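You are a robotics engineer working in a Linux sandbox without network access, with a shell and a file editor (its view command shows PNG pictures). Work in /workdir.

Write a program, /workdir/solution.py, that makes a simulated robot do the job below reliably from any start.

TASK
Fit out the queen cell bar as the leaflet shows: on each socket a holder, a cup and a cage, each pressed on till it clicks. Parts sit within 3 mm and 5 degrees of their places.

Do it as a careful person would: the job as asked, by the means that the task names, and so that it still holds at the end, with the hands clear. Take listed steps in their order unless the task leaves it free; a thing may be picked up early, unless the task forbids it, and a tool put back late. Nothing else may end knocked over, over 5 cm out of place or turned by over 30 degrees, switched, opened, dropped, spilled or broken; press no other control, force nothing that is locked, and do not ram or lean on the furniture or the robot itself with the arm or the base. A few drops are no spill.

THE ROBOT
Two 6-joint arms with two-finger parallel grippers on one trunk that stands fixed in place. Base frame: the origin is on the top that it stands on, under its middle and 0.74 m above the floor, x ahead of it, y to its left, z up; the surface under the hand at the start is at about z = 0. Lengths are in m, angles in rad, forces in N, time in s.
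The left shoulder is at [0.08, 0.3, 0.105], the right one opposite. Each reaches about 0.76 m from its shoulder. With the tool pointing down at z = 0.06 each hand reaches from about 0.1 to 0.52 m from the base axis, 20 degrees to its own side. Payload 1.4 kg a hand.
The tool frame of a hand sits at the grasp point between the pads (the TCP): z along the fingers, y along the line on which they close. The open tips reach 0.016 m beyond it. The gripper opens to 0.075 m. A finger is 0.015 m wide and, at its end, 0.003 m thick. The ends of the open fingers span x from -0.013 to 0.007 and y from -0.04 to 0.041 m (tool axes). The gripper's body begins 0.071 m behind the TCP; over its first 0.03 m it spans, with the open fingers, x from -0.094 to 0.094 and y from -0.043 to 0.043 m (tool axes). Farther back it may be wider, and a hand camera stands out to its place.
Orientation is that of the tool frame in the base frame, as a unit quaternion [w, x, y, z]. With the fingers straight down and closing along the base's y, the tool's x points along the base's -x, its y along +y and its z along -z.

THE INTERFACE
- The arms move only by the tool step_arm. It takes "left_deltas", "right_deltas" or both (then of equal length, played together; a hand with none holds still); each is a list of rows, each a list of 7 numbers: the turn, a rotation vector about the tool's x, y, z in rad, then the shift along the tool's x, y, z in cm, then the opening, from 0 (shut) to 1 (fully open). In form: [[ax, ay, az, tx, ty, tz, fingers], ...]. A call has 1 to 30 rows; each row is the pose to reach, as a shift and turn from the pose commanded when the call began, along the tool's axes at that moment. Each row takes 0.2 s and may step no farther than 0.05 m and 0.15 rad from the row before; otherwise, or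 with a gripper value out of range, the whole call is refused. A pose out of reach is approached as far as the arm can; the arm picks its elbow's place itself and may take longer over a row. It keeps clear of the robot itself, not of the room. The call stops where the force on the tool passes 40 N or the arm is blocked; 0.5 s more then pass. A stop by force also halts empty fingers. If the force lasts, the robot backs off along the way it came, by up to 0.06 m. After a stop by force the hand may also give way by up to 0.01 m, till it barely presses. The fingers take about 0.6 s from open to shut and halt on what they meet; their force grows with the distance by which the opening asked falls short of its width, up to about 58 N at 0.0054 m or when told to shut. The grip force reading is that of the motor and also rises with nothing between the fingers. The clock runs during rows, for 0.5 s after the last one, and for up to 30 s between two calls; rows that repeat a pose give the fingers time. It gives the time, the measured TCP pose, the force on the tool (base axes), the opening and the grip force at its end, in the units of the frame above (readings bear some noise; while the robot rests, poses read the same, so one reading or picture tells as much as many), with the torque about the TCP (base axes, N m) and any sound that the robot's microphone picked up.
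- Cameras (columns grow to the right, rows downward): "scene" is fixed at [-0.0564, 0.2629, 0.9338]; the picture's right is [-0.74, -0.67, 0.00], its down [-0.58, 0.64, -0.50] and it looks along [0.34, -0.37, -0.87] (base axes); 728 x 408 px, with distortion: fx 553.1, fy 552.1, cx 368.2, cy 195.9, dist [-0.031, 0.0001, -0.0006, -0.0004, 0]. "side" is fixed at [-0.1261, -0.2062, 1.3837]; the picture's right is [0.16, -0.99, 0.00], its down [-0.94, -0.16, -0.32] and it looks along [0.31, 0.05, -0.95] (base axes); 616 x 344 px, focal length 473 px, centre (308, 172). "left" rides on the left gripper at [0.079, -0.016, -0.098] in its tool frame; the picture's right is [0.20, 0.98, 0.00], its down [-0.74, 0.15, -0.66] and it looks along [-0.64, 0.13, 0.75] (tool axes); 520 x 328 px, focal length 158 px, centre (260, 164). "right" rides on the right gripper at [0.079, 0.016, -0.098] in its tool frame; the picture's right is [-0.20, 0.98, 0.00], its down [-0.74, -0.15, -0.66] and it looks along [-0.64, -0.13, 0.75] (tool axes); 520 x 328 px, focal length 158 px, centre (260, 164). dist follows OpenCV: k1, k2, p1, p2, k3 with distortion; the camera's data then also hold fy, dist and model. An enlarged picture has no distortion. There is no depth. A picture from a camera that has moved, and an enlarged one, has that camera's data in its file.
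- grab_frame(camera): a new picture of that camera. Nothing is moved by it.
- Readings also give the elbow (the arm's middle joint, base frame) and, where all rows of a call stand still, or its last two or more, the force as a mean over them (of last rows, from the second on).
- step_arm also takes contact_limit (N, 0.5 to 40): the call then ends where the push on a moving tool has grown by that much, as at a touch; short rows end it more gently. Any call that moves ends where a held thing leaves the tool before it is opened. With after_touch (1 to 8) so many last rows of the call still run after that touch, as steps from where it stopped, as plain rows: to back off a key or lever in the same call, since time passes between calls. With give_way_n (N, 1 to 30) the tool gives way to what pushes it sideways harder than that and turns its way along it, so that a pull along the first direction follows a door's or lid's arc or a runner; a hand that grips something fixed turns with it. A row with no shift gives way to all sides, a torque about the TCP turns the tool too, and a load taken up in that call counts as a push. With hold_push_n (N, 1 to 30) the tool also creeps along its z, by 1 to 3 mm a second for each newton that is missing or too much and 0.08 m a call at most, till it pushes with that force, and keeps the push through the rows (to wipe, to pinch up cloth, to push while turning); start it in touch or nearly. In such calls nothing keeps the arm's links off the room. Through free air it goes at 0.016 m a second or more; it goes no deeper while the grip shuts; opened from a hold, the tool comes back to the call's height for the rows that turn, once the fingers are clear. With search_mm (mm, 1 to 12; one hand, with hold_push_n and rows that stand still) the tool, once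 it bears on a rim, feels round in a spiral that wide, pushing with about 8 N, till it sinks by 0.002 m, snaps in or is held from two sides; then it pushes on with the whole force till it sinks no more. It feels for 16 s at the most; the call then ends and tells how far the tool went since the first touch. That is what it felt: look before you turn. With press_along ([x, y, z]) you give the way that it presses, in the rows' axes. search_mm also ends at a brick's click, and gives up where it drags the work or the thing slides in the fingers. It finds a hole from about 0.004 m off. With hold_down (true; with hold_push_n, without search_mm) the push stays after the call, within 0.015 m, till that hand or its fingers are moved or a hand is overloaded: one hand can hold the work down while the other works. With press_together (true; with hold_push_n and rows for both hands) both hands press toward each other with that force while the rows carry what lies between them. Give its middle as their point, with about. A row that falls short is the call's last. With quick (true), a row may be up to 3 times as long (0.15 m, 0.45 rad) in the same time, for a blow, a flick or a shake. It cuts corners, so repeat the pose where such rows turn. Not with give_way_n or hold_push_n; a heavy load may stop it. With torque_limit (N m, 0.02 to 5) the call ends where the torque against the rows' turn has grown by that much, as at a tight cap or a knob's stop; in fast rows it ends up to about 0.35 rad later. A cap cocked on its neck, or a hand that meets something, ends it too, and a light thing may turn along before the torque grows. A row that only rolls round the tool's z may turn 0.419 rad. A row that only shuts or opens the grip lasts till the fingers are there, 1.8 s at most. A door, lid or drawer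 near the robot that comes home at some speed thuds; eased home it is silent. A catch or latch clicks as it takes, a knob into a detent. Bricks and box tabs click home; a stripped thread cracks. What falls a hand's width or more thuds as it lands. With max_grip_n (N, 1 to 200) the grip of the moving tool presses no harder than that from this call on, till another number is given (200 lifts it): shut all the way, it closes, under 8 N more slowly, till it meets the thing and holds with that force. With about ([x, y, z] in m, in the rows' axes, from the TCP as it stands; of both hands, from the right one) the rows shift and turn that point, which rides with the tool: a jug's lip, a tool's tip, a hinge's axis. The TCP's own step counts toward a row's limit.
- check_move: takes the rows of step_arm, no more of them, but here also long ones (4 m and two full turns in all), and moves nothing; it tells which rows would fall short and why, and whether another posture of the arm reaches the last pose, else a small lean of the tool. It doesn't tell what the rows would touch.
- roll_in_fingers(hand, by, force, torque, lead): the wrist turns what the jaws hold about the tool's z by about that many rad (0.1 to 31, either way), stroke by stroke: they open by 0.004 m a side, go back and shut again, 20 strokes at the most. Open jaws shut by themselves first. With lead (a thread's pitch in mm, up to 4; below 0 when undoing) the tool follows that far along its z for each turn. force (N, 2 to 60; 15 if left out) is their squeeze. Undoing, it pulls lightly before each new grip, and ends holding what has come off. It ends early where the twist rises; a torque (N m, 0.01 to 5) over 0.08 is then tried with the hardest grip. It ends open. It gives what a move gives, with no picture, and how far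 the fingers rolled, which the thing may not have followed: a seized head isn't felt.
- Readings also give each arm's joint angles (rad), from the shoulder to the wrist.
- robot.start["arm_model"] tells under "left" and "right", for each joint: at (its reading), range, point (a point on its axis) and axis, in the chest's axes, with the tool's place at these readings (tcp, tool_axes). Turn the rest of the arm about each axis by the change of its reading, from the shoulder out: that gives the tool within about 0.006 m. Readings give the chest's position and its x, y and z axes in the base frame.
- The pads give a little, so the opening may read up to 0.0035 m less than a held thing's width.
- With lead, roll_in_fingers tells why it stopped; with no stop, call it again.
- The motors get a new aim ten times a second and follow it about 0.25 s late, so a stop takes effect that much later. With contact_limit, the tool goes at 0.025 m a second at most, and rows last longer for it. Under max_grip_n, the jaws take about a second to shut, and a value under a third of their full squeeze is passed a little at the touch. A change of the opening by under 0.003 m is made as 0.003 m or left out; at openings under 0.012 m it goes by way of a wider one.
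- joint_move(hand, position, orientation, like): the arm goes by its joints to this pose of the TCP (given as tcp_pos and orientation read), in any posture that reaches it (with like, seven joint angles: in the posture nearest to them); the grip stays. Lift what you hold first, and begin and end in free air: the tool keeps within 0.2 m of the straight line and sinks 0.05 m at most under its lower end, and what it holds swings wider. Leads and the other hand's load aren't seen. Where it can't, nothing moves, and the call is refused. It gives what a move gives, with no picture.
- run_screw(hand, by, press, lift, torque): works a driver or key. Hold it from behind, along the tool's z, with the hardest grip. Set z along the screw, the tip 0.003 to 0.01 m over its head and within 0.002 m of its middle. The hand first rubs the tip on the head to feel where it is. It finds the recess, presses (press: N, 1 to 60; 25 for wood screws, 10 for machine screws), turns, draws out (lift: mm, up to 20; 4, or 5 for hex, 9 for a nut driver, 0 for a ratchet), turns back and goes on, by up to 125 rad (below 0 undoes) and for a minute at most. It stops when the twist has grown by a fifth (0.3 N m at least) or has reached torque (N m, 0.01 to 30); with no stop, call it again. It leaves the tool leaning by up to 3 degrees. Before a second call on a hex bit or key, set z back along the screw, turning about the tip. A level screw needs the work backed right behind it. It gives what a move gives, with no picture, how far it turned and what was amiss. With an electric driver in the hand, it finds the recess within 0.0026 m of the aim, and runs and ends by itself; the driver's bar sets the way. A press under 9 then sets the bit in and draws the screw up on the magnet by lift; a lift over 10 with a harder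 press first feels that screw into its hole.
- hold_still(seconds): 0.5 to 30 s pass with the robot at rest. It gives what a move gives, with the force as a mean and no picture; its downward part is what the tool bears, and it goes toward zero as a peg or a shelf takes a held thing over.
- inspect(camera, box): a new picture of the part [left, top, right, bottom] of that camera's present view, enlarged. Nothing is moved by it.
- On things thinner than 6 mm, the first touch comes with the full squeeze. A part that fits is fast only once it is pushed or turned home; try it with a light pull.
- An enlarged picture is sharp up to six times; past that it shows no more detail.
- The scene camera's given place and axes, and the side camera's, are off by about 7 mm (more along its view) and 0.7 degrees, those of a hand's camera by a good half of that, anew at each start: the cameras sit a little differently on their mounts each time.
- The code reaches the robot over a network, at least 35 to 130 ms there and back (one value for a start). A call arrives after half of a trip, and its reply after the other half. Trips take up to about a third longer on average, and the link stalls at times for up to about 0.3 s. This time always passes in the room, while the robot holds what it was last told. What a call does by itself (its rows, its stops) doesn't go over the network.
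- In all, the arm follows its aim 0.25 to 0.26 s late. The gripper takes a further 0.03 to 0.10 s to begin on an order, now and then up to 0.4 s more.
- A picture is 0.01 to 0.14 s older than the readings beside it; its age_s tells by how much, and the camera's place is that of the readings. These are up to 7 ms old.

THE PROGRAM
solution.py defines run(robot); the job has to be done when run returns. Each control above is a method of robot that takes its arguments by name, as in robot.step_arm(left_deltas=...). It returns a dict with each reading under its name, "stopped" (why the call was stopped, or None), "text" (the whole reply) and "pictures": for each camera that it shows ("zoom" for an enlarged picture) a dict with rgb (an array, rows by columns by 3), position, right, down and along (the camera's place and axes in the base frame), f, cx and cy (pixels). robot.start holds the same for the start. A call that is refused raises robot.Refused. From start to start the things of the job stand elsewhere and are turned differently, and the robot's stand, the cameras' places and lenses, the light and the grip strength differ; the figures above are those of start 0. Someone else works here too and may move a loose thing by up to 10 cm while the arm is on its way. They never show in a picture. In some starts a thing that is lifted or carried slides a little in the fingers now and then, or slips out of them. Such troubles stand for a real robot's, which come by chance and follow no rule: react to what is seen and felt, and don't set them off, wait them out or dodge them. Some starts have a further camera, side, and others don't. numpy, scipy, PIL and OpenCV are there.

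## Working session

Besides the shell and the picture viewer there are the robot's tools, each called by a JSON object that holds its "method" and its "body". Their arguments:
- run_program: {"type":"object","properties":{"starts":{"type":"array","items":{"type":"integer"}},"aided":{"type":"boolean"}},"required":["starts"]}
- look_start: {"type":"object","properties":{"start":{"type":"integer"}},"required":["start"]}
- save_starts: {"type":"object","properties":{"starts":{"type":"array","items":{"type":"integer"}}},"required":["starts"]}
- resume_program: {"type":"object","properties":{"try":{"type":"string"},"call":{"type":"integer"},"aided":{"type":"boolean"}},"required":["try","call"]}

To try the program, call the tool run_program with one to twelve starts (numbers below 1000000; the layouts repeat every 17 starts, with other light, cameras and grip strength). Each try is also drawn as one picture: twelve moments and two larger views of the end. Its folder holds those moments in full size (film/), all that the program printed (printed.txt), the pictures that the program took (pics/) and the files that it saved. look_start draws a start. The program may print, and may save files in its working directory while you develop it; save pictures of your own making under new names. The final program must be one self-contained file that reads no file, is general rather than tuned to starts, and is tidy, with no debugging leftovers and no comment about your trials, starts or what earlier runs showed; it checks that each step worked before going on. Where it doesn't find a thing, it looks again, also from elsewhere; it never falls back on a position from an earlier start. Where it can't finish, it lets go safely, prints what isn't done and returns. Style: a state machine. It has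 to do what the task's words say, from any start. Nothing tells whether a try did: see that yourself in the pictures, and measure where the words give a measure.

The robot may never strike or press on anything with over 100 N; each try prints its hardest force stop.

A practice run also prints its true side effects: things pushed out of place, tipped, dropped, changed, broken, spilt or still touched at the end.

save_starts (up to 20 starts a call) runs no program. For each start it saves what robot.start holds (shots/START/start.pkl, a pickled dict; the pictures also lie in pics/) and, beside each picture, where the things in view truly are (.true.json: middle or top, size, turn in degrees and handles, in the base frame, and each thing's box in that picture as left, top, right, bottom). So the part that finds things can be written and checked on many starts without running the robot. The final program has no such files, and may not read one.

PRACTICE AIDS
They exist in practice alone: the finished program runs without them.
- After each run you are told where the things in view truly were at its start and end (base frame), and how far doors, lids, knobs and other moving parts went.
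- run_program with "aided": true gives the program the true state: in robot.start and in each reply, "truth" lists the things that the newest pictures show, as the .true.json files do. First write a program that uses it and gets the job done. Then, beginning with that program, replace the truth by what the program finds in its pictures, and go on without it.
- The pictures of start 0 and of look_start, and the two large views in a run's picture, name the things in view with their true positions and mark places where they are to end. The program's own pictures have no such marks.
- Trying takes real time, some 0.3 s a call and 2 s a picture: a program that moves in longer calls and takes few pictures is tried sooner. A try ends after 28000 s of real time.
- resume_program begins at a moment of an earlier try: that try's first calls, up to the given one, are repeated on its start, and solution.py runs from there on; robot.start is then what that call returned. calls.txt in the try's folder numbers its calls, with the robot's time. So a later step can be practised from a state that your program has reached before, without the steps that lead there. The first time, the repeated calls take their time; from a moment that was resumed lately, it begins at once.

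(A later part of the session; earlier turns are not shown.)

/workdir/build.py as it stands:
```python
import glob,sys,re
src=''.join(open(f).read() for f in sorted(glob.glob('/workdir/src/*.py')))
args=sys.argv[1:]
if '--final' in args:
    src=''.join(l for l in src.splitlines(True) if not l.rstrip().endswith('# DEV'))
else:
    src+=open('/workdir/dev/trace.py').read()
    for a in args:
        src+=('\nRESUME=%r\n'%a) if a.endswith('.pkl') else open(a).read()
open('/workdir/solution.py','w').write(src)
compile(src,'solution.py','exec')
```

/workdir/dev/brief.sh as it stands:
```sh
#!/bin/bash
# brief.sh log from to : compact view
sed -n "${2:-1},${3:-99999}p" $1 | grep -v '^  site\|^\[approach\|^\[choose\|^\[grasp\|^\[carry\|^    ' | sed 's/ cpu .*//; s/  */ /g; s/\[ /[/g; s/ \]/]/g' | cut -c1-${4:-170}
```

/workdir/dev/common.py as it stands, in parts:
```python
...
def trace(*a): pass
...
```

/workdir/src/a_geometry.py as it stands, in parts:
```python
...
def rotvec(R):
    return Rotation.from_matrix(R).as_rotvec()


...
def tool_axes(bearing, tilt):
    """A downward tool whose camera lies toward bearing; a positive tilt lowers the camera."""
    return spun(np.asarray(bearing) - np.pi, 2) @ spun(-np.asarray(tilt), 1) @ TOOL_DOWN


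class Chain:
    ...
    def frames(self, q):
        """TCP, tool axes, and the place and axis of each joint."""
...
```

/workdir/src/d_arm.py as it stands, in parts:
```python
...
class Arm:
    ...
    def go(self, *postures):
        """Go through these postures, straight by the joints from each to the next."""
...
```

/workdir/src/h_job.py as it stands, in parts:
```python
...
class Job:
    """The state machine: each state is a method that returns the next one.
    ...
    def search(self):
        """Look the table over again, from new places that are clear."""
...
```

```bash
cd /workdir; L=runs/012_start7/log.txt; dev/brief.sh $L 214 220 160;  dev/brief.sh $L 256 354 160
```

```text
 seen #92 [306.79 99.71 5.81] moved [2.63 -0.8 -0.21] turned 178 ev 0.78 was 0.02 face [-1. 23.64 0.03] TRUE-est [-2.16 0.8 0.19] tilt 90
 PLAN cup [343.25 533.25 5.98] [0.03 -1. 0.01] l p[344. 523. 18.] b272 t44 l0 g24 c1.2 sNone
 UNSEEN #93 [343.25 533.25 5.98] moved [0. 0. 0.] turned 0 ev 0.09 was 0.09 face [1. 23.34 0.59] TRUE-est [-2.61 0.25 0.02] tilt 90
 seen #96 [306.5 98.92 5.9] moved [2.52 -1.18 -2.16] turned 177 ev 0.76 was 0.52 face [-1. 23.56 0.03] TRUE-est [-1.86 1.58 0.1] tilt 90
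 PLAN cup [433.23 203.06 4.46] [-0.9 -0.44 0.01] l p[423. 200. 18.] b206 t43 l-10 g24 c1.6 sNone
 seen #97 [431.33 199.34 3.51] moved [-1.89 -3.72 -0.96] turned 1 ev 0.87 was 0.09 face [1. 23.51 0.24] TRUE-est [1.3 5.17 2.49] tilt 90
 follow #98 sup 1.00 n 86 [432.41 199.79 3.35] tool [15.2 5.35 34.74] gamma 46.1 side -0.5 gap 23.7 TRUE-est [0.22 4.72 2.65] tilt 90
 touch [0. -1.29 -3.52 -4.99 -5.48] [-1.9, -1.6, 8.8]
 follow #99 sup 0.65 n 85 [430.19 198.8 3.07] tool [3.24 0.64 14.13] gamma 45.5 side -0.7 gap 23.7 TRUE-est [2.45 5.71 2.93] tilt 90
 follow #100 sup 0.67 n 85 [430.94 197.78 3.09] tool [0.57 -1.31 17.3] gamma 45.1 side 0.5 gap 23.7 TRUE-est [1.7 6.72 2.91] tilt 90
 grip False 0.0000 want [1.91 0. 17.3] seen [1.44 -0.99 18.06]
 PLAN cup [433.23 203.06 4.46] [-0.9 -0.44 0.01] l p[424. 198. 16.] b206 t44 l0 g24 c2.1 sNone
 seen #101 [436.48 203. 3.31] moved [3.25 -0.06 -1.15] turned 18 ev 0.24 was 0.09 face [1. 20.89 0.16] TRUE-est [1.16 5.51 2.69] tilt 90
 PLAN cup [436.48 203. 6.03] [-0.99 -0.15 0.02] l p[426. 204. 20.] b189 t43 l-10 g24 c2.1 sNone
 seen #102 [436.45 205.14 2.71] moved [-0.03 2.14 -3.32] turned 0 ev 0.55 was 0.32 face [1. 22.32 0.2] TRUE-est [1.19 3.37 3.29] tilt 90
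 follow #103 sup 1.00 n 86 [437.83 205.28 2.75] tool [12.83 3.77 33.15] gamma 45.3 side -0.0 gap 24.1 TRUE-est [-0.19 3.23 3.25] tilt 90
 touch [0. -0.88 -4.58 -4.95 -4.38] [-4.3, -0.4, 10.8]
 follow #104 sup 0.55 n 86 [432.64 202.67 2.64] tool [5.76 0.04 11.72] gamma 44.6 side -1.4 gap 24.1 TRUE-est [5. 5.83 3.36] tilt 90
 follow #105 sup 0.59 n 86 [434. 202.67 2.9] tool [0.06 -1.52 17.75] gamma 45.2 side 0.3 gap 24.1 TRUE-est [3.63 5.84 3.1] tilt 90
 grip False 0.0000 want [1.93 -0. 17.33] seen [-1.11 -0.71 19.14]
 PLAN cup [436.48 203. 6.03] [-0.99 -0.15 0.02] r p[427. 197. 21.] b188 t41 l18 g24 c3.2 sNone
 seen #106 [434.88 208.4 4.75] moved [-1.6 5.4 -1.27] turned 0 ev 0.60 was 0.32 face [1. 23.34 0.21] TRUE-est [6.76 -0.89 1.25] tilt 90
 follow #107 sup 0.98 n 85 [435.59 208.72 5.16] tool [12.14 -1.43 33.21] gamma 45.4 side -0.1 gap 24.1 TRUE-est [6.05 -1.21 0.84] tilt 90
 touch [0. -4.8 -4.84 -5.29] [1.0, 1.3, 4.8]
 follow #108 sup 0.77 n 86 [435.68 208.52 4.2] tool [1.81 1.65 19.92] gamma 45.1 side 0.2 gap 24.1 TRUE-est [5.96 -1.01 1.8] tilt 90
 follow #109 sup 0.79 n 85 [437.07 208.61 4.92] tool [1.83 0.85 20.34] gamma 44.9 side 0.2 gap 24.1 TRUE-est [4.57 -1.1 1.08] tilt 90
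 grip False 0.0000 want [3.24 -0. 18.68] seen [2.59 -0.94 19.42]
 PLAN cup [436.48 203. 6.03] [-0.99 -0.15 0.02] r p[426. 199. 20.] b188 t43 l10 g24 c3.5 sNone
 seen #110 [443.21 204.39 4.6] moved [6.74 1.39 -1.43] turned 7 ev 0.73 was 0.32 face [1. 21.09 0.22] TRUE-est [5.43 0.11 1.4] tilt 90
 follow #111 sup 0.97 n 86 [442.72 205.66 5.64] tool [2.74 1.61 22.25] gamma 45.8 side -0.6 gap 24.1 TRUE-est [5.91 -1.16 0.36] tilt 90
 touch [0. -2.09 -6.1 -6.8 -6.68] [1.0, 3.2, 6.0]
 follow #112 sup 0.65 n 86 [442.34 206.49 3.32] tool [0.11 0.71 17.77] gamma 45.2 side -0.7 gap 24.1 TRUE-est [6.3 -1.98 2.68] tilt 90
 follow #113 sup 0.73 n 86 [442.87 206.64 3.58] tool [1.88 -0.55 17.63] gamma 44.7 side -0.1 gap 24.1 TRUE-est [5.77 -2.13 2.42] tilt 90
 grip True 0.0107 want [1.93 -0. 17.33] seen [0.72 -0.24 16.93]
 held #114 sup 0.66 n 41 [443.62 209.27 53.54] tool [1.7 0.32 18.29] gamma 46.3 side -0.5 gap 10.7 TRUE-est [6.02 -1.76 3.46] tilt 90
 PLAN cup [1.7 0.32 18.29] [0.72 -0.01 -0.69] r p[172. -43. 21.] b120 t-38 l0 g24 c3.7 sNone
 held #115 sup 1.00 n 40 [165.36 -32.55 51.4] tool [2.3 0.36 17.65] gamma 45.1 side -0.1 gap 10.7 TRUE-est [-0.72 -1.95 -3.4] tilt 8
[set_down] call 943 t 762
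 touch [0. -1.29 -1.9 -2.04] [0.2, -0.9, 6.7]
 PLAN cup [163.22 -28.11 7.2] [0. 0. 1.] r p[163. -28. 24.] b0 t-0 l0 g24 c0.0 sNone
 seen #116 [162.99 -30.67 11.27] moved [-0.23 -2.56 4.07] turned 180 ev 0.58 was 1.04 face [-1. 23.08 0.05] TRUE-est [1.65 -1.83 -4.27] tilt 0
 PLAN cup [306.5 98.92 6.17] [-0.54 -0.84 -0.04] r p[306. 98. 19.] b237 t15 l0 g24 c0.5 sNone
 seen #117 [299.96 100.47 6.64] moved [-6.54 1.55 0.46] turned 3 ev 0.28 was 0.26 face [1. 14.73 0.17] TRUE-est [4.68 0.04 -0.64] tilt 90
 follow #118 sup 0.98 n 92 [300.99 101.19 6.72] tool [6.87 -0.94 37.51] gamma 76.8 side 0.4 gap 24.1 TRUE-est [3.65 -0.68 -0.72] tilt 90
 touch [0. -2.26 -5.27 -6.25 -7.51 -7.5] [2.6, 5.7, 8.6]
 follow #119 sup 0.97 n 86 [301.9 101.14 6.43] tool [2.9 -0.26 10.52] gamma 76.6 side 0.2 gap 23.7 TRUE-est [2.74 -0.63 -0.43] tilt 90
 follow #120 sup 0.90 n 86 [302.31 101.82 6.57] tool [0.87 -0.19 12.08] gamma 77.0 side 0.2 gap 24.1 TRUE-est [2.33 -1.31 -0.57] tilt 90
 grip True 0.0111 want [1.92 -0. 12.48] seen [1.65 0.04 14.13]
 held #121 sup 0.57 n 30 [303.63 103.96 51.69] tool [-0.44 0.08 14.15] gamma 75.4 side 0.2 gap 11.1 TRUE-est [2.01 -1.45 0.31] tilt 90
 PLAN cup [-0.44 0.08 14.15] [0.97 0. -0.25] r p[162. 109. 20.] b165 t14 l0 g24 c7.5 sNone
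 held #122 sup 0.57 n 30 [166.7 106.66 46.38] tool [-0.41 0.07 14.17] gamma 74.5 side 0.3 gap 11.1 TRUE-est [1.94 -2.15 -2.38] tilt 93
[set_down] call 1028 t 844
 touch [0. -0.9 -2.94 -2.94 -3.43] [1.2, 4.0, 8.5]
 PLAN cup [164.61 108.5 5.9] [-0.96 0.26 0.] l p[154. 111. 17.] b165 t44 l0 g24 c1.5 sNone
 seen #123 [161.71 103.38 8.1] moved [-2.9 -5.12 2.2] turned 1 ev 0.64 was 0.55 face [1. 23.42 0.21] TRUE-est [4.93 0.13 -2.1] tilt 90
 follow #124 sup 1.00 n 86 [161.56 103.25 8.15] tool [15.03 -0.58 30.96] gamma 45.8 side -0.0 gap 24.1 TRUE-est [5.07 0.25 -2.15] tilt 90
 touch [0. -2.02 -5.73 -5.47 -6.09] [-2.8, 2.1, 12.3]
 follow #125 sup 0.92 n 85 [161.06 102.86 7.65] tool [0.51 0.02 13.98] gamma 45.7 side -0.3 gap 23.7 TRUE-est [5.58 0.65 -1.65] tilt 90
 follow #126 sup 0.91 n 86 [160.9 102.51 7.85] tool [-0.13 -0.73 15.26] gamma 46.0 side -0.1 gap 24.1 TRUE-est [5.74 0.99 -1.85] tilt 90
 grip True 0.0111 want [0.35 -0. 15.69] seen [-0.01 -0.33 15.75]
 held #127 sup 0.66 n 41 [164.61 103.01 52.63] tool [-3.61 -0.31 18.29] gamma 42.0 side -2.5 gap 11.1 TRUE-est [2.03 1.5 -1.63] tilt 90
 PLAN cup [-3.61 -0.31 18.29] [0.67 -0.04 -0.74] l p[308. 284. 24.] b255 t-38 l0 g24 c3.4 sNone
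 held #128 sup 0.76 n 41 [303.87 274.43 56.69] tool [0.18 -0.27 15.37] gamma 38.7 side -2.9 gap 11.1 TRUE-est [-3.23 1.08 -4.69] tilt 9
 PLAN cup [0.18 -0.27 15.37] [0.63 -0.05 -0.78] l p[308. 285. 20.] b255 t-38 l0 g24 c3.3 sNone
 held #129 sup 0.98 n 41 [305.65 274.68 51.27] tool [-1.02 0.1 18.42] gamma 34.0 side -2.9 gap 11.1 TRUE-est [-3.01 1.83 -1.27] tilt 10
 PLAN cup [-1.02 0.1 18.42] [0.56 -0.05 -0.83] l p[309. 285. 23.] b255 t-34 l0 g24 c3.3 sNone
 held #130 sup 0.98 n 43 [304.72 276.17 50.22] tool [-1.04 0.24 18.65] gamma 33.0 side -3.5 gap 11.1 TRUE-est [-3.09 2.33 -0.22] tilt 13
[set_down] call 1101 t 916
 touch [0. -2.2 -4.7 -5.32 -5.7] [0.6, 0.8, 5.6]
 PLAN cup [305.69 276.54 7.2] [0. 0. 1.] l p[306. 276. 24.] b75 t-0 l0 g24 c0.0 sNone
 UNSEEN #131 [305.69 276.54 7.2] moved [0. 0. 0.] turned 0 ev 1.14 was 1.14 face [1. 22.38 0.59] TRUE-est [-2.05 1.96 -0.2] tilt 0
```

```bash
cd /workdir; cat > exp/c1.py <<'E'

def check(arm, poses):
    "poses: list of nominal (p,R)"
    p0, R0, _, _ = arm.chain.frames(arm.aim)
    rows = [list(rotvec(R0.T @ R)) + list(R0.T @ (p - p0) * 100) + [0.5] for p, R in poses]
    try: return arm.robot.check_move(**{arm.side + '_deltas': [[float(x) for x in r] for r in rows]})
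    except arm.robot.Refused as e: return dict(text='REF ' + str(e))
def run(robot):
    job = Job(robot)
    for a in job.arms: a.go(a.home)
    r, l = job.arms
    for arm, p, b, t in ((r, (166, -232, 19), 315, 0), (r, (166, -232, 19), 255, 0), (l, (76, 11, 21), 120, 0), (l, (76, 11, 21), 90, 0), (l, (138, -197, 24), 135, 30), (r, (300, -200, -30), 180, 0)):
        for dz in (45, 20, 0, -10):
            t0 = time.time()
            rep = check(arm, [((np.array(p) + [0, 0, dz]) / 1e3, tool_axes(np.radians(b), np.radians(t)))])
            trace(arm.side, p, b, t, dz, rep['text'][:400], list(rep)[:8], time.time() - t0)
E
python3 build.py exp/c1.py; cd dev; python3 pics.py 12_7 93 95 131 132 160 184 284 290 116
```

```text
(no output)
```

{"method": "run_program", "body": {"starts": [1]}}

```text
start 1: the program ran to its end; ended at 6 s after 28 calls; force stops 0; side effects: none; picture: runs/013_start1/film.png
truly, at the start (base frame, m): cup holder middle [0.233, 0.193, 0.008], turned 73.0 degrees; queen cell cup middle [0.394, 0.077, 0.006], turned -86.0 degrees; cell cage middle [0.284, -0.376, 0.012], turned -176.0 degrees; cup holder middle [0.285, 0.069, 0.008], turned -167.0 degrees; queen cell cup middle [0.523, 0.11, 0.006], turned -114.0 degrees; cell cage middle [0.325, -0.029, 0.012], turned -27.0 degrees; cup holder middle [0.317, -0.156, 0.008], turned -135.0 degrees; queen cell cup middle [0.41, -0.119, 0.006], turned 104.0 degrees; cell cage middle [0.417, -0.4, 0.012], turned 41.0 degrees; cup holder middle [0.346, 0.067, 0.008], turned -73.0 degrees; queen cell cup middle [0.275, -0.175, 0.006], turned -142.0 degrees; cell cage middle [0.286, -0.296, 0.033], turned -75.0 degrees; cup holder middle [0.454, -0.12, 0.008], turned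 99.0 degrees; queen cell cup middle [0.397, -0.169, 0.006], turned 179.0 degrees; cell cage middle [0.284, -0.242, 0.011], turned -167.0 degrees; leaflet middle [0.601, -0.235, 0.133], turned -96.0 degrees
truly, at the end (base frame, m): cup holder middle [0.233, 0.193, 0.008], turned 73.0 degrees; queen cell cup middle [0.394, 0.077, 0.006], turned -86.0 degrees; cell cage middle [0.284, -0.376, 0.012], turned -176.0 degrees; cup holder middle [0.285, 0.069, 0.008], turned -167.0 degrees; queen cell cup middle [0.523, 0.11, 0.006], turned -114.0 degrees; cell cage middle [0.325, -0.029, 0.012], turned -27.0 degrees; cup holder middle [0.317, -0.156, 0.008], turned -135.0 degrees; queen cell cup middle [0.41, -0.119, 0.006], turned 104.0 degrees; cell cage middle [0.417, -0.4, 0.012], turned 41.0 degrees; cup holder middle [0.346, 0.067, 0.008], turned -73.0 degrees; queen cell cup middle [0.275, -0.175, 0.006], turned -142.0 degrees; cell cage middle [0.286, -0.296, 0.033], turned -75.0 degrees; cup holder middle [0.454, -0.12, 0.008], turned 99.0 degrees; queen cell cup middle [0.397, -0.169, 0.006], turned 179.0 degrees; cell cage middle [0.284, -0.242, 0.011], turned -167.0 degrees; cell bar middle [0.235, -0.18, 0.024], turned -90.0 degrees
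```

```bash
cd /workdir; cat runs/013_start1/log.txt | cut -c1-420
```

```text
right (166, -232, 19) 315 0 45 right hand would fall short: row 1 (row 1: the arm would meet the robot's body; short by 0.003 m and 0.052 rad; no clear posture reaches the last pose from here; it does with the tool turned by [-0.262, 0.0, 0.0] rad about the base axes) ['stopped', 'text', 'right hand would fall short', 'pictures'] 0.1033
right (166, -232, 19) 315 0 20 right hand would fall short: row 1 (row 1: the arm would meet the robot's body; short by 0.015 m and 0.192 rad; no clear posture reaches the last pose from here; it does with the tool turned by [-0.262, 0.0, 0.0] rad about the base axes) ['stopped', 'text', 'right hand would fall short', 'pictures'] 0.1041
right (166, -232, 19) 315 0 0 right hand would fall short: row 1 (row 1: the arm would meet the robot's body; short by 0.017 m and 0.209 rad; no clear posture reaches the last pose from here; it does with the tool turned by [-0.192, 0.192, 0.0] rad about the base axes) ['stopped', 'text', 'right hand would fall short', 'pictures'] 0.1036
right (166, -232, 19) 315 0 -10 right hand would fall short: row 1 (row 1: the arm would meet the robot's body; short by 0.02 m and 0.227 rad; no clear posture reaches the last pose from here; it does with the tool turned by [0.0, 0.262, 0.0] rad about the base axes) ['stopped', 'text', 'right hand would fall short', 'pictures'] 0.0967
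right (166, -232, 19) 255 0 45 every row is in reach ['stopped', 'text', 'every row is in reach', 'pictures'] 0.0809
right (166, -232, 19) 255 0 20 every row is in reach ['stopped', 'text', 'every row is in reach', 'pictures'] 0.0822
right (166, -232, 19) 255 0 0 right hand would fall short: row 1 (row 1: the arm would meet the robot's body; short by 0.029 m and 0.192 rad; no clear posture reaches the last pose from here; it does with the tool turned by [-0.122, 0.227, 0.0] rad about the base axes) ['stopped', 'text', 'right hand would fall short', 'pictures'] 0.0952
right (166, -232, 19) 255 0 -10 right hand would fall short: row 1 (row 1: the arm would meet the robot's body; short by 0.041 m and 0.262 rad; no clear posture reaches the last pose from here; it does with the tool turned by [-0.122, 0.227, 0.0] rad about the base axes) ['stopped', 'text', 'right hand would fall short', 'pictures'] 0.0913
left (76, 11, 21) 120 0 45 left hand would fall short: row 1 (row 1: the arm would meet the robot's body; short by 0.005 m and 0.017 rad; no clear posture reaches the last pose from here; it does with the tool turned by [-0.14, 0.227, 0.0] rad about the base axes) ['stopped', 'text', 'left hand would fall short', 'pictures'] 0.0851
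left (76, 11, 21) 120 0 20 left hand would fall short: row 1 (row 1: the arm would meet the robot's body; short by 0.028 m and 0.087 rad; no clear posture reaches the last pose from here) ['stopped', 'text', 'left hand would fall short', 'pictures'] 0.0984
left (76, 11, 21) 120 0 0 left hand would fall short: row 1 (row 1: the arm would meet the robot's body; short by 0.033 m and 0.087 rad; no clear posture reaches the last pose from here) ['stopped', 'text', 'left hand would fall short', 'pictures'] 0.0936
left (76, 11, 21) 120 0 -10 left hand would fall short: row 1 (row 1: the arm would meet the robot's body; short by 0.037 m and 0.105 rad; no clear posture reaches the last pose from here) ['stopped', 'text', 'left hand would fall short', 'pictures'] 0.4017
left (76, 11, 21) 90 0 45 left hand would fall short: row 1 (row 1: the arm would meet the robot's body; short by 0.013 m and 0.052 rad; no clear posture reaches the last pose from here) ['stopped', 'text', 'left hand would fall short', 'pictures'] 0.0975
left (76, 11, 21) 90 0 20 left hand would fall short: row 1 (row 1: the arm would meet the robot's body; short by 0.032 m and 0.122 rad; no clear posture reaches the last pose from here) ['stopped', 'text', 'left hand would fall short', 'pictures'] 0.0942
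left (76, 11, 21) 90 0 0 left hand would fall short: row 1 (row 1: the arm would meet the robot's body; short by 0.038 m and 0.157 rad; no clear posture reaches the last pose from here) ['stopped', 'text', 'left hand would fall short', 'pictures'] 0.0985
left (76, 11, 21) 90 0 -10 left hand would fall short: row 1 (row 1: the arm would meet the robot's body; short by 0.042 m and 0.175 rad; no clear posture reaches the last pose from here) ['stopped', 'text', 'left hand would fall short', 'pictures'] 0.0987
left (138, -197, 24) 135 30 45 every row is in reach ['stopped', 'text', 'every row is in reach', 'pictures'] 0.0733
left (138, -197, 24) 135 30 20 left hand would fall short: row 1 (row 1: the arm would meet the robot's body; short by 0.014 m and 0.017 rad; no clear posture reaches the last pose from here) ['stopped', 'text', 'left hand would fall short', 'pictures'] 0.1031
left (138, -197, 24) 135 30 0 left hand would fall short: row 1 (row 1: the arm would meet the robot's body; short by 0.026 m and 0.052 rad; no clear posture reaches the last pose from here) ['stopped', 'text', 'left hand would fall short', 'pictures'] 0.1017
left (138, -197, 24) 135 30 -10 left hand would fall short: row 1 (row 1: the arm would meet the robot's body; short by 0.031 m and 0.052 rad; no clear posture reaches the last pose from here; it does with the tool turned by [-0.314, 0.314, -0.262] rad about the base axes) ['stopped', 'text', 'left hand would fall short', 'pictures'] 0.0996
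right (300, -200, -30) 180 0 45 every row is in reach ['stopped', 'text', 'every row is in reach', 'pictures'] 0.0770
right (300, -200, -30) 180 0 20 every row is in reach ['stopped', 'text', 'every row is in reach', 'pictures'] 0.0651
right (300, -200, -30) 180 0 0 every row is in reach ['stopped', 'text', 'every row is in reach', 'pictures'] 0.0734
right (300, -200, -30) 180 0 -10 every row is in reach ['stopped', 'text', 'every row is in reach', 'pictures'] 0.0744
```

View /workdir/v/a.png

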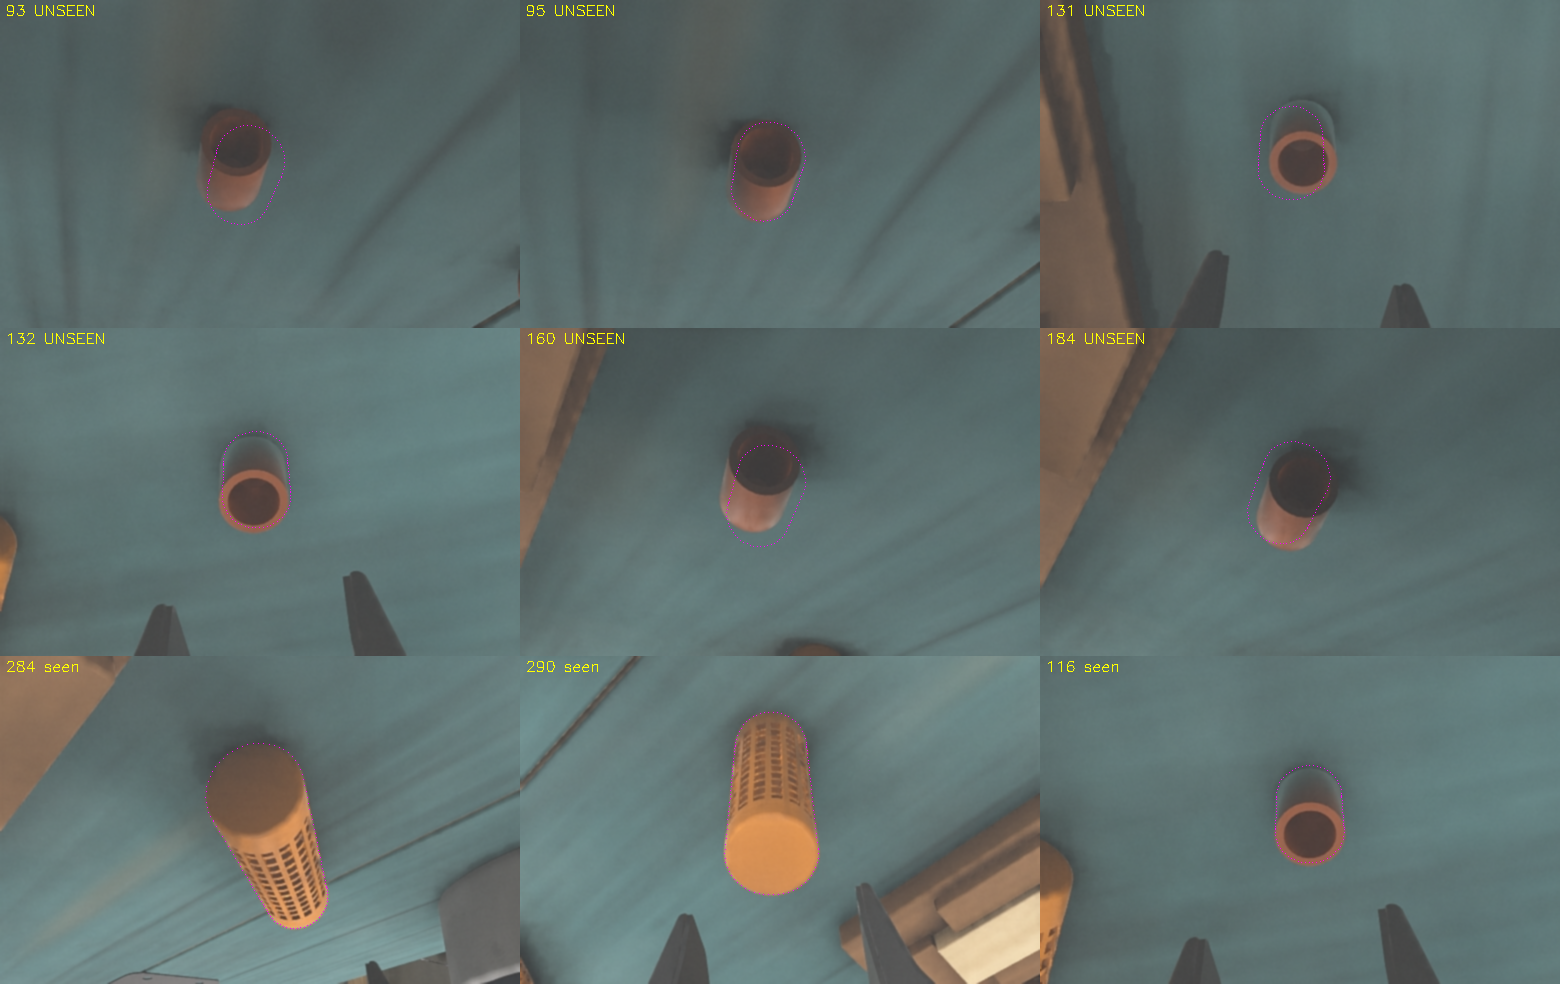

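```bash
cd /workdir; L=runs/012_start7/log.txt; python3 - <<'E'
import re
L=open('/workdir/runs/012_start7/log.txt').read().splitlines()
cur='';out=[]
for i,l in enumerate(L):
    if 'PLAN' in l:
        m=re.search(r'PLAN (\w+).* ([rl]) p.*\] (b\S+ t\S+).* s(\w+)',l)
        if m[4]!='None': cur='%d %s %s %s s%s'%(i+1,m[1],m[2],m[3],m[4])
        elif out and out[-1]!='-': out.append('-')
    if '>touched' in l: t=l[l.index('TRUE'):]
    if '>stuck' in l or '>clicked' in l: out.append(re.sub(r' +',' ',cur+' '+t+' '+l.split()[0]+l[l.index('TRUE')+4:]))
print('\n'.join([o for o in out if o!='-'][:46]))
print('...');print('\n'.join([o for o in out if o!='-'][-10:]))
E
grep -n "seen.*cage\|PLAN cage.*sNone" $L | head -0; dev/brief.sh $L 3640 3760 140 | grep -v '^ follow\|^ held\|^ push' | head -50
```

```text
31 holder l b180 t-1 s0 TRUE [-1. -0. 5.] tilt 1 >clicked [-1. -0. 0.] tilt 1
68 holder l b180 t-1 s1 TRUE [-1. 0. 5.] tilt 4 >clicked [-1. 0. 0.] tilt 4
105 holder l b180 t-1 s2 TRUE [-1. -1. 5.] tilt 3 >clicked [-1. -1. 0.] tilt 2
142 holder l b180 t-1 s3 TRUE [-0. -1. 5.] tilt 1 >clicked [-0. -1. 0.] tilt 0
187 holder l b180 t-0 s4 TRUE [-1. -0. 5.] tilt 1 >clicked [-0. -0. 0.] tilt 0
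396 cup l b180 t2 s4 TRUE [-1. -1. 2.] tilt 0 >clicked [-0. -1. 0.] tilt 1
475 cup r b0 t4 s3 TRUE [-0. -0. 2.] tilt 3 >clicked [-1. -0. 0.] tilt 3
606 cup l b180 t-0 s0 TRUE [-0. -0. 1.] tilt 1 >clicked [-0. -0. 0.] tilt 0
680 cup l b180 t2 s1 TRUE [-1. 0. 1.] tilt 2 >clicked [-1. 0. 0.] tilt 2
746 cup l b180 t2 s2 TRUE [-1. -1. 1.] tilt 3 >clicked [-1. 0. 0.] tilt 3
805 cage r b0 t1 s4 TRUE [-0. -0. 0.2] tilt 0 >stuck [-0. -1. -0.8] tilt 0
836 cage r b0 t1 s4 TRUE [-2. -0. 5.2] tilt 0 >stuck [-2. -1. 4.2] tilt 3
870 cage r b180 t4 s4 TRUE [-1. -0. 0.2] tilt 1 >stuck [-1. -0. -0.8] tilt 1
901 cage r b180 t4 s4 TRUE [-1. -0. 0.2] tilt 1 >stuck [-1. -0. -0.8] tilt 1
947 cage r b0 t3 s4 TRUE [-1. -0. 0.2] tilt 1 >stuck [-1. -0. 0.2] tilt 0
981 cage r b0 t2 s4 TRUE [-2. -0. 5.2] tilt 0 >stuck [-2. -0. -0.8] tilt 2
1015 cage r b0 t3 s4 TRUE [-1. -0. 0.2] tilt 0 >stuck [-1. -0. 0.2] tilt 0
1049 cage r b0 t3 s4 TRUE [-1. -0. 0.2] tilt 0 >stuck [-1. -0. -0.8] tilt 0
1098 cage r b0 t3 s4 TRUE [-2. -1. 5.2] tilt 0 >stuck [-1. -0. -0.8] tilt 1
1132 cage r b0 t4 s4 TRUE [-1. -0. 0.2] tilt 0 >stuck [-1. -0. -0.8] tilt 0
1160 cage r b0 t3 s4 TRUE [-1. -0. 0.2] tilt 0 >stuck [-1. -0. 0.2] tilt 0
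1194 cage r b0 t3 s4 TRUE [-1. 1. 0.2] tilt 0 >stuck [-1. 1. -0.8] tilt 0
1237 cage r b0 t2 s4 TRUE [-1. -0. 0.2] tilt 0 >stuck [-0. -0. -0.8] tilt 0
1271 cage r b0 t2 s4 TRUE [-0. 1. 0.2] tilt 1 >stuck [-0. 1. -0.8] tilt 1
1296 cage r b0 t2 s4 TRUE [-0. -0. 0.2] tilt 0 >stuck [-0. -0. 0.2] tilt 0
1324 cage r b0 t2 s4 TRUE [-0. -0. 0.2] tilt 0 >stuck [-0. -0. -0.8] tilt 0
1370 cage r b0 t2 s4 TRUE [-0. 1. 0.2] tilt 0 >stuck [-0. 1. -0.8] tilt 0
1404 cage r b0 t2 s4 TRUE [-1. -1. 6.2] tilt 1 >stuck [-1. 1. -0.8] tilt 1
1469 cage r b180 t3 s4 TRUE [-1. -0. 3.2] tilt 1 >stuck [-1. -1. -0.8] tilt 1
1494 cage r b180 t4 s4 TRUE [-2. -0. 4.2] tilt 2 >stuck [-2. -1. 0.2] tilt 2
1537 cage r b165 t2 s4 TRUE [-3. 1. 1.2] tilt 5 >stuck [-3. 1. 0.2] tilt 4
1562 cage r b180 t4 s4 TRUE [-2. -0. 0.2] tilt 2 >stuck [-2. -0. 0.2] tilt 2
1596 cage r b180 t4 s4 TRUE [-1. -0. 0.2] tilt 2 >stuck [-1. -0. 0.2] tilt 2
1624 cage r b180 t4 s4 TRUE [-1. -0. 0.2] tilt 1 >stuck [-2. -0. -0.8] tilt 1
1692 cage r b195 t7 s4 TRUE [-2. -0. 0.2] tilt 2 >stuck [-2. -0. 0.2] tilt 2
1726 cage r b195 t8 s4 TRUE [-1. -0. 0.2] tilt 2 >stuck [-2. -0. 0.2] tilt 2
1751 cage r b195 t8 s4 TRUE [-2. -0. 0.2] tilt 2 >stuck [-2. -0. 0.2] tilt 2
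1776 cage r b195 t8 s4 TRUE [-2. -0. 0.2] tilt 2 >stuck [-2. -0. 0.2] tilt 2
1816 cage r b135 t2 s4 TRUE [-1. 1. 0.2] tilt 1 >stuck [-1. 1. -0.8] tilt 1
1847 cage r b135 t-3 s4 TRUE [-1. -0. 0.2] tilt 1 >stuck [-1. -1. 0.2] tilt 1
1875 cage r b195 t3 s4 TRUE [-1. 1. 0.2] tilt 1 >stuck [-1. 1. 0.2] tilt 1
1900 cage r b330 t2 s4 TRUE [-0. -0. 0.2] tilt 0 >stuck [-0. -0. -0.8] tilt 1
1940 cage r b135 t2 s4 TRUE [-1. 1. 0.2] tilt 1 >stuck [-1. 1. -0.8] tilt 1
1965 cage r b330 t2 s4 TRUE [-0. -0. 0.2] tilt 0 >stuck [-0. -0. -0.8] tilt 0
1999 cage r b330 t2 s4 TRUE [-1. -0. 0.2] tilt 0 >stuck [-1. -0. 0.2] tilt 0
2033 cage r b330 t2 s4 TRUE [-2. -0. 5.2] tilt 1 >stuck [-1. -0. -0.8] tilt 0
...
3470 cage l b180 t10 s4 TRUE [-1. -0. 0.2] tilt 2 >stuck [-1. -0. -0.8] tilt 1
3498 cage l b180 t11 s4 TRUE [-1. -0. 0.2] tilt 1 >stuck [-1. -0. -0.8] tilt 1
3523 cage l b180 t11 s4 TRUE [-1. -0. 0.2] tilt 2 >stuck [-1. -0. -0.8] tilt 1
3566 cage l b180 t2 s2 TRUE [-3. -1. 1.2] tilt 6 >stuck [-0. -1. 0.2] tilt 2
3600 cage l b180 t8 s0 TRUE [-1. -1. 1.2] tilt 2 >clicked [-1. -0. 0.2] tilt 2
3656 cage l b180 t2 s2 TRUE [-1. 0. 0.2] tilt 1 >stuck [-1. 0. 0.2] tilt 1
3681 cage l b180 t2 s3 TRUE [-2. -1. 1.2] tilt 4 >clicked [-3. -1. 0.2] tilt 4
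3736 cage l b180 t1 s2 TRUE [-3. 1. 5.2] tilt 1 >stuck [-0. -1. 0.2] tilt 1
3767 cage l b180 t2 s2 TRUE [-2. -1. 0.2] tilt 2 >stuck [-1. -1. -0.8] tilt 1
3792 cage l b180 t5 s1 TRUE [-2. -1. 1.2] tilt 2 >clicked [-2. -1. 0.2] tilt 2
 PLAN cage [18.06 -0.04 -4.15] [0.7 0.01 -0.72] l p[334. 258. 22.] b270 t-44 l0 g35 c4.1 sNone
[set_down] call 9539 t 7842
 touch [0. -0.89 -0.89 -0.76] [0.0, -0.1, 10.9]
 PLAN cage [334.28 247.95 33.] [0. 0. 1.] l p[335. 248. 64.] b165 t-0 l0 g35 c0.0 sNone
 seen #1615 [331.3 246.61 32.57] moved [-2.98 -1.33 -0.43] turned 1 ev 0.40 was 0.04 face [1. 34.53 0.08] TRUE-est [-1.66 0.89 0.43] tilt 0
 grip True 0.0218 want [0.5 -0. 31.5] seen [0.56 1.18 31.18]
 PLAN cage [1.09 -0.14 31.97] [-0.03 0.01 -1.] l p[237. 168. 103.] b180 t2 l0 g35 c0.1 s2
[align] call 9588 t 7887
 >align cage miss [1.45 -0.24 16.15] centre [1.26 -0.06 16.15] tilt 0.3 cam [-1. 0.] TRUE [-0. 0. 16.2] tilt 1
 >align cage miss [0.42 0.22 8.1] centre [0.48 0.42 8.1] tilt 0.4 cam [-1. -0.] TRUE [-1. 0. 8.2] tilt 1
[press] call 9605 t 7900
 touch [0. -3.59 -5.99 -8.5 -8.93 -8.4] [3.5, -2.4, 8.4]
 >touched cage miss [0.42 0.19 -0.62] centre [0.48 0.44 -0.62] tilt 0.4 cam [-1. -0.] TRUE [-1. 0. 0.2] tilt 1
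 >stuck cage miss [0.72 -0.02 -1.23] centre [1.74 -0.46 -1.25] tilt 1.2 cam [-1. -0.] TRUE [-1. 0. 0.2] tilt 1
 PLAN cage [0.94 -0.03 26.08] [-0.04 0. -1.] l p[236. 112. 97.] b180 t2 l0 g35 c0.0 s3
[align] call 9642 t 7931
 >align cage miss [0.03 0.66 16.3] centre [-0.64 0.35 16.3] tilt 1.2 cam [-0.99 0.] TRUE [-3. -0. 15.2] tilt 5
 >align cage miss [0.25 -0.14 6.74] centre [-0.97 -0.9 6.71] tilt 2.4 cam [-1. -0.01] TRUE [-3. -1. 6.2] tilt 4
[press] call 9655 t 7940
 touch [0. -3.55 -5.05 -5.32] [1.6, -2.7, 8.8]
 >touched cage miss [0.75 -0.11 1.4] centre [-0.51 -0.77 1.37] tilt 2.5 cam [-1. -0.01] TRUE [-2. -1. 1.2] tilt 4
 * joint_move heard: snap None
 >clicked cage miss [0.37 -0.15 0.29] centre [-0.97 -0.98 0.25] tilt 2.2 cam [-1. -0.01] TRUE [-3. -1. 0.2] tilt 4
[release] call 9671 t 7952
 seated #1642 sup 0.93 n 115 [234.75 109.16 72.57] tool [1.23 -0.81 59.59] gamma -5.1 side 1.6 gap 35.2 TRUE-est [1.89 1.35 -1.57] tilt 0
 >seated cage miss [0.79 0. 0.72] cam [-1. -0.01] TRUE [-0. -0. 0.2] tilt 0
 PLAN cage [358.41 165.84 10.32] [0.12 -0.99 -0.01] l p[358. 173. 20.] b97 t-0 l0 g35 c0.2 sNone
 seen #1643 [360.45 165.44 10.7] moved [2.04 -0.4 0.38] turned 178 ev 0.07 was 0.03 face [1. 9.1 0.12] TRUE-est [-1.81 1.07 1.3] tilt 90
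 PLAN cage [360.45 165.44 12.3] [-0.11 0.99 -0.03] l p[359. 180. 22.] b96 t44 l0 g35 c0.8 sNone
 seen #1644 [361.06 166.35 9.37] moved [0.61 0.91 -2.93] turned 1 ev 0.50 was 0.04 face [1. 33.18 0.06] TRUE-est [-2.42 0.16 2.63] tilt 90
 grip True 0.0215 want [-4.24 -0. 17.41] seen [-3.86 0.98 17.16]
 PLAN cage [-4.54 -0.19 16.98] [0.74 0. -0.67] l p[334. 229. 48.] b270 t-48 l0 g35 c3.4 sNone
[set_down] call 9723 t 8000
 touch [0. -2.32 -4.96 -6.28 -6.37] [0.8, 0.2, 4.6]
 PLAN cage [335.21 219.75 33.] [0. 0. 1.] l p[336. 219. 64.] b150 t-0 l0 g35 c0.0 sNone
 seen #1650 [333.3 217.84 32.61] moved [-1.91 -1.91 -0.39] turned 1 ev 0.50 was 0.54 face [1. 34.48 0.07] TRUE-est [-1.66 0.66 0.39] tilt 0
 grip True 0.0218 want [0.5 -0. 31.5] seen [0.34 -0.53 31.27]
 PLAN cage [0.56 -0.25 30.8] [-0.02 0.01 -1.] l p[237. 168. 102.] b180 t1 l0 g35 c0.1 s2
[align] call 9776 t 8050
 >align cage miss [-1. -0.32 17.69] centre [-0.99 -0.21 17.69] tilt 0.3 cam [-1. 0.] TRUE [-3. -1. 18.2] tilt 1
 >align cage miss [1.08 -1.35 8.38] centre [0.93 -1.03 8.37] tilt 0.7 cam [-1. -0.] TRUE [-1. -2. 8.2] tilt 2
 >align cage miss [0.53 -0.31 8.29] centre [0.49 -0.06 8.29] tilt 0.5 cam [-1. 0.01] TRUE [-1. -1. 8.2] tilt 2
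 >align cage miss [0.14 0.01 7.62] centre [0.17 0.22 7.62] tilt 0.4 cam [-1. 0.01] TRUE [-2. 0. 8.2] tilt 1
[press] call 9803 t 8069
 touch [0. -2.73 -2.73 -3.29] [3.4, -2.0, 8.5]
 >touched cage miss [-1.41 1. 4.91] centre [-1.42 1.24 4.91] tilt 0.3 cam [-1. 0.01] TRUE [-3. 1. 5.2] tilt 1
```

```bash
cd /workdir; L=runs/012_start7/log.txt; dev/brief.sh $L 386 423 150; dev/brief.sh $L 720 779 150 | grep -v "^ follow\|^ held"; grep -n "seated #" $L | cut -c1-30 | tr '\n' ' '
```

```text
 seen #133 [305.02 279.87 9.38] moved [1.19 2.02 -2.55] turned 2 ev 0.17 was 0.73 face [1. 22.5 0.15] TRUE-est [-1.38 -1.36 -2.38] tilt 0
 follow #134 sup 0.69 n 86 [305.36 279.47 9.2] tool [-0.13 0.74 38.79] gamma -0.1 side -0.2 gap 24.1 TRUE-est [-1.73 -0.97 -2.2] tilt 0
 touch [0. -1.63 -5.39 -6.26 -6.48] [1.1, -0.2, 8.8]
 follow #135 sup 0.49 n 86 [306.8 277.71 7.12] tool [0.21 0.25 8.72] gamma -0.3 side -0.2 gap 24.1 TRUE-est [-3.16 0.8 -0.12] tilt 0
 follow #136 sup 0.57 n 86 [306.02 278.2 7.13] tool [2.44 -0.6 17.02] gamma 0.1 side -0.3 gap 24.1 TRUE-est [-2.38 0.3 -0.13] tilt 0
 grip True 0.0107 want [0.5 -0. 16.8] seen [0.85 0.51 17.32]
 held #137 sup 1.00 n 38 [305.3 278.01 51.45] tool [1.25 -0.21 17.8] gamma -1.6 side 0.3 gap 10.7 TRUE-est [-2.67 0.5 0.55] tilt 1
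 PLAN cup [1.25 -0.21 17.8] [-0.03 0.01 -1.] l p[237. 56. 63.] b180 t2 l0 g24 c0.0 s4
 held #138 sup 0.97 n 38 [233.36 54.94 76.1] tool [1.78 -0.26 17.09] gamma -0.6 side 0.1 gap 10.7 TRUE-est [1.28 0.57 -1.1] tilt 2
[align] call 1405 t 1136
 held #140 sup 1.00 n 37 [234.37 54.07 63.02] tool [1.89 -0.31 16.87] gamma 0.3 side 0.1 gap 10.7 TRUE-est [2.26 0.44 -2.02] tilt 1
 >align cup miss [0.06 0.72 17.35] centre [-0.08 0.72 17.35] tilt 1.1 cam [-1. -0.] TRUE [-0. -0. 16.] tilt 1
 held #142 sup 1.00 n 38 [234.32 52.57 54.52] tool [2.44 -0.42 16.08] gamma 1.4 side -0.0 gap 10.7 TRUE-est [2.31 1.93 -2.52] tilt 1
 >align cup miss [0.08 -0.03 8.61] centre [-0.08 -0.14 8.61] tilt 1.3 cam [-1. 0.01] TRUE [-0. -0. 7.] tilt 1
[press] call 1424 t 1150
 touch [0. -2.54 -2.57 -5.65 -5.58 -5.58] [2.1, -2.3, 9.7]
 held #144 sup 0.39 n 38 [233. 51.88 49.25] tool [2.54 -0.44 16.14] gamma -1.6 side 0.6 gap 10.7 TRUE-est [2.64 1.63 -2.25] tilt 0
 held #145 sup 0.70 n 30 [233.83 51.98 50.03] tool [1.7 -0.32 15.36] gamma 17.5 side -1.7 gap 10.7 TRUE-est [1.8 1.53 -3.03] tilt 0
 >touched cup miss [1.86 -0.15 4.7] centre [-0.27 -0.44 4.38] tilt 17.0 cam [-1. 0.01] TRUE [-1. -1. 2.] tilt 0
 push 10 [-1.03 -0.34 2.42] [0.2, 0.2, 12.4] 0
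 * joint_move heard: snap None
 push 15 [-0.79 -0.15 1.04] [0.4, -0.5, 17.8] 1
 held #147 sup 0.39 n 36 [233.69 52.41 47.27] tool [2.47 -0.5 15.66] gamma 2.2 side 0.5 gap 10.7 TRUE-est [2.95 1.1 -2.27] tilt 1
 held #148 sup 0.70 n 37 [235.62 52.17 47.67] tool [0.54 -0.73 15.24] gamma 25.9 side 0.8 gap 10.7 TRUE-est [1.02 1.34 -2.67] tilt 1
 >clicked cup miss [4.1 -0.84 3.65] centre [1. -0.84 2.95] tilt 25.3 cam [-1. 0.01] TRUE [-0. -1. 0.] tilt 1
[release] call 1444 t 1166
 seated #151 sup 0.71 n 86 [233.1 52.99 47.67] tool [2.21 -0.47 51.01] gamma 0.4 side 1.2 gap 24.1 TRUE-est [3.54 1.51 -2.67] tilt 0
 >seated cup miss [-0.36 -0.28 2.13] cam [-1. 0.01] TRUE [-0. -0. 0.] tilt 0
 grip True 0.0115 want [-1.18 -0. 12.89] seen [-0.58 0.65 13.02]
 PLAN cup [1.1 -0.62 13.07] [-0.79 0.01 -0.62] l p[158. 167. 18.] b165 t44 l0 g24 c3.6 sNone
[set_down] call 2617 t 2126
REFUSED joint_move it found no way there; nothing moved
[recover] call 2617 t 2126
 PLAN cup [1.1 -0.62 13.07] [-0.79 0.01 -0.62] l p[158. 162. 18.] b195 t44 l0 g24 c3.6 sNone
[set_down] call 2627 t 2137
 touch [0. -2.25 -3.94 -4.03] [-0.2, 0.4, 8.4]
 PLAN cup [166.7 163.08 7.2] [0. 0. 1.] l p[167. 164. 24.] b240 t-0 l0 g24 c0.0 sNone
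 seen #261 [167.91 165.45 10.99] moved [1.2 2.37 3.79] turned 1 ev 0.79 was 0.21 face [1. 22.1 0.23] TRUE-est [1.73 2.06 -3.99] tilt 0
 touch [0. -1.75 -4.92 -6.05 -6.05] [-0.2, 2.2, 11.0]
 grip True 0.0107 want [0.5 -0. 16.8] seen [0.25 0.08 16.59]
 PLAN cup [-1.31 0.02 17.16] [-0.04 -0.02 -1.] l p[235. 168. 62.] b180 t2 l0 g24 c0.0 s2
[align] call 2688 t 2193
 >align cup miss [-0.35 0.79 17.1] centre [-0.15 0.82 17.1] tilt 1.7 cam [-1. -0.] TRUE [-1. 1. 17.] tilt 1
 >align cup miss [0.68 1.04 8.98] centre [0.54 1.02 8.98] tilt 1.3 cam [-1. -0.] TRUE [-0. 1. 9.] tilt 3
 >align cup miss [-0.64 -0.53 7.81] centre [-0.65 -0.53 7.81] tilt 0.4 cam [-1. -0.] TRUE [-2. -1. 8.] tilt 2
 >align cup miss [-0.25 -0.51 7.68] centre [-0.12 -0.48 7.68] tilt 0.9 cam [-1. -0.] TRUE [-2. -1. 8.] tilt 2
[press] call 2715 t 2212
 touch [0. -1.92 -4.1 -6.93 -7.37 -7.42] [2.6, -1.0, 9.7]
 >touched cup miss [6.06 -0. -0.68] centre [3.81 0.04 -1.04] tilt 18.4 cam [-1. -0.] TRUE [-1. -1. 1.] tilt 3
 push 10 [1.02 -0.44 0.21] [1.3, -1.0, 12.6] 0
 * joint_move heard: snap None
 push 15 [0.92 0.78 -1.65] [0.2, -0.1, 17.1] 1
 >clicked cup miss [0.72 0.16 -0.56] centre [0.84 0.15 -0.56] tilt 0.8 cam [-1. -0.] TRUE [-1. 0. 0.] tilt 3
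[release] call 2735 t 2228
 seated #283 sup 0.67 n 86 [235.78 166.1 47.61] tool [2.58 1.39 50.37] gamma -2.6 side -1.8 gap 24.1 TRUE-est [0.85 0.41 -2.61] tilt 0
 >seated cup miss [-0.43 -0.17 2.1] cam [-1. -0.01] TRUE [-0. 0. 0.] tilt 0
54:  seated #17 sup 0.76 n 180 91:  seated #35 sup 0.77 n 182 128:  seated #53 sup 0.79 n 17 165:  seated #71 sup 0.74 n 17 210:  seated #91 sup 0.78 n 17 421:  seated #151 sup 0.71 n 8 508:  seated #183 sup 0.57 n 8 631:  seated #219 sup 0.69 n 8 705:  seated #251 sup 0.67 n 8 777:  seated #283 sup 0.67 n 8 3624:  seated #1608 sup 0.97 n 3704:  seated #1642 sup 0.93 n 3818:  seated #1694 sup 0.93 n 
```

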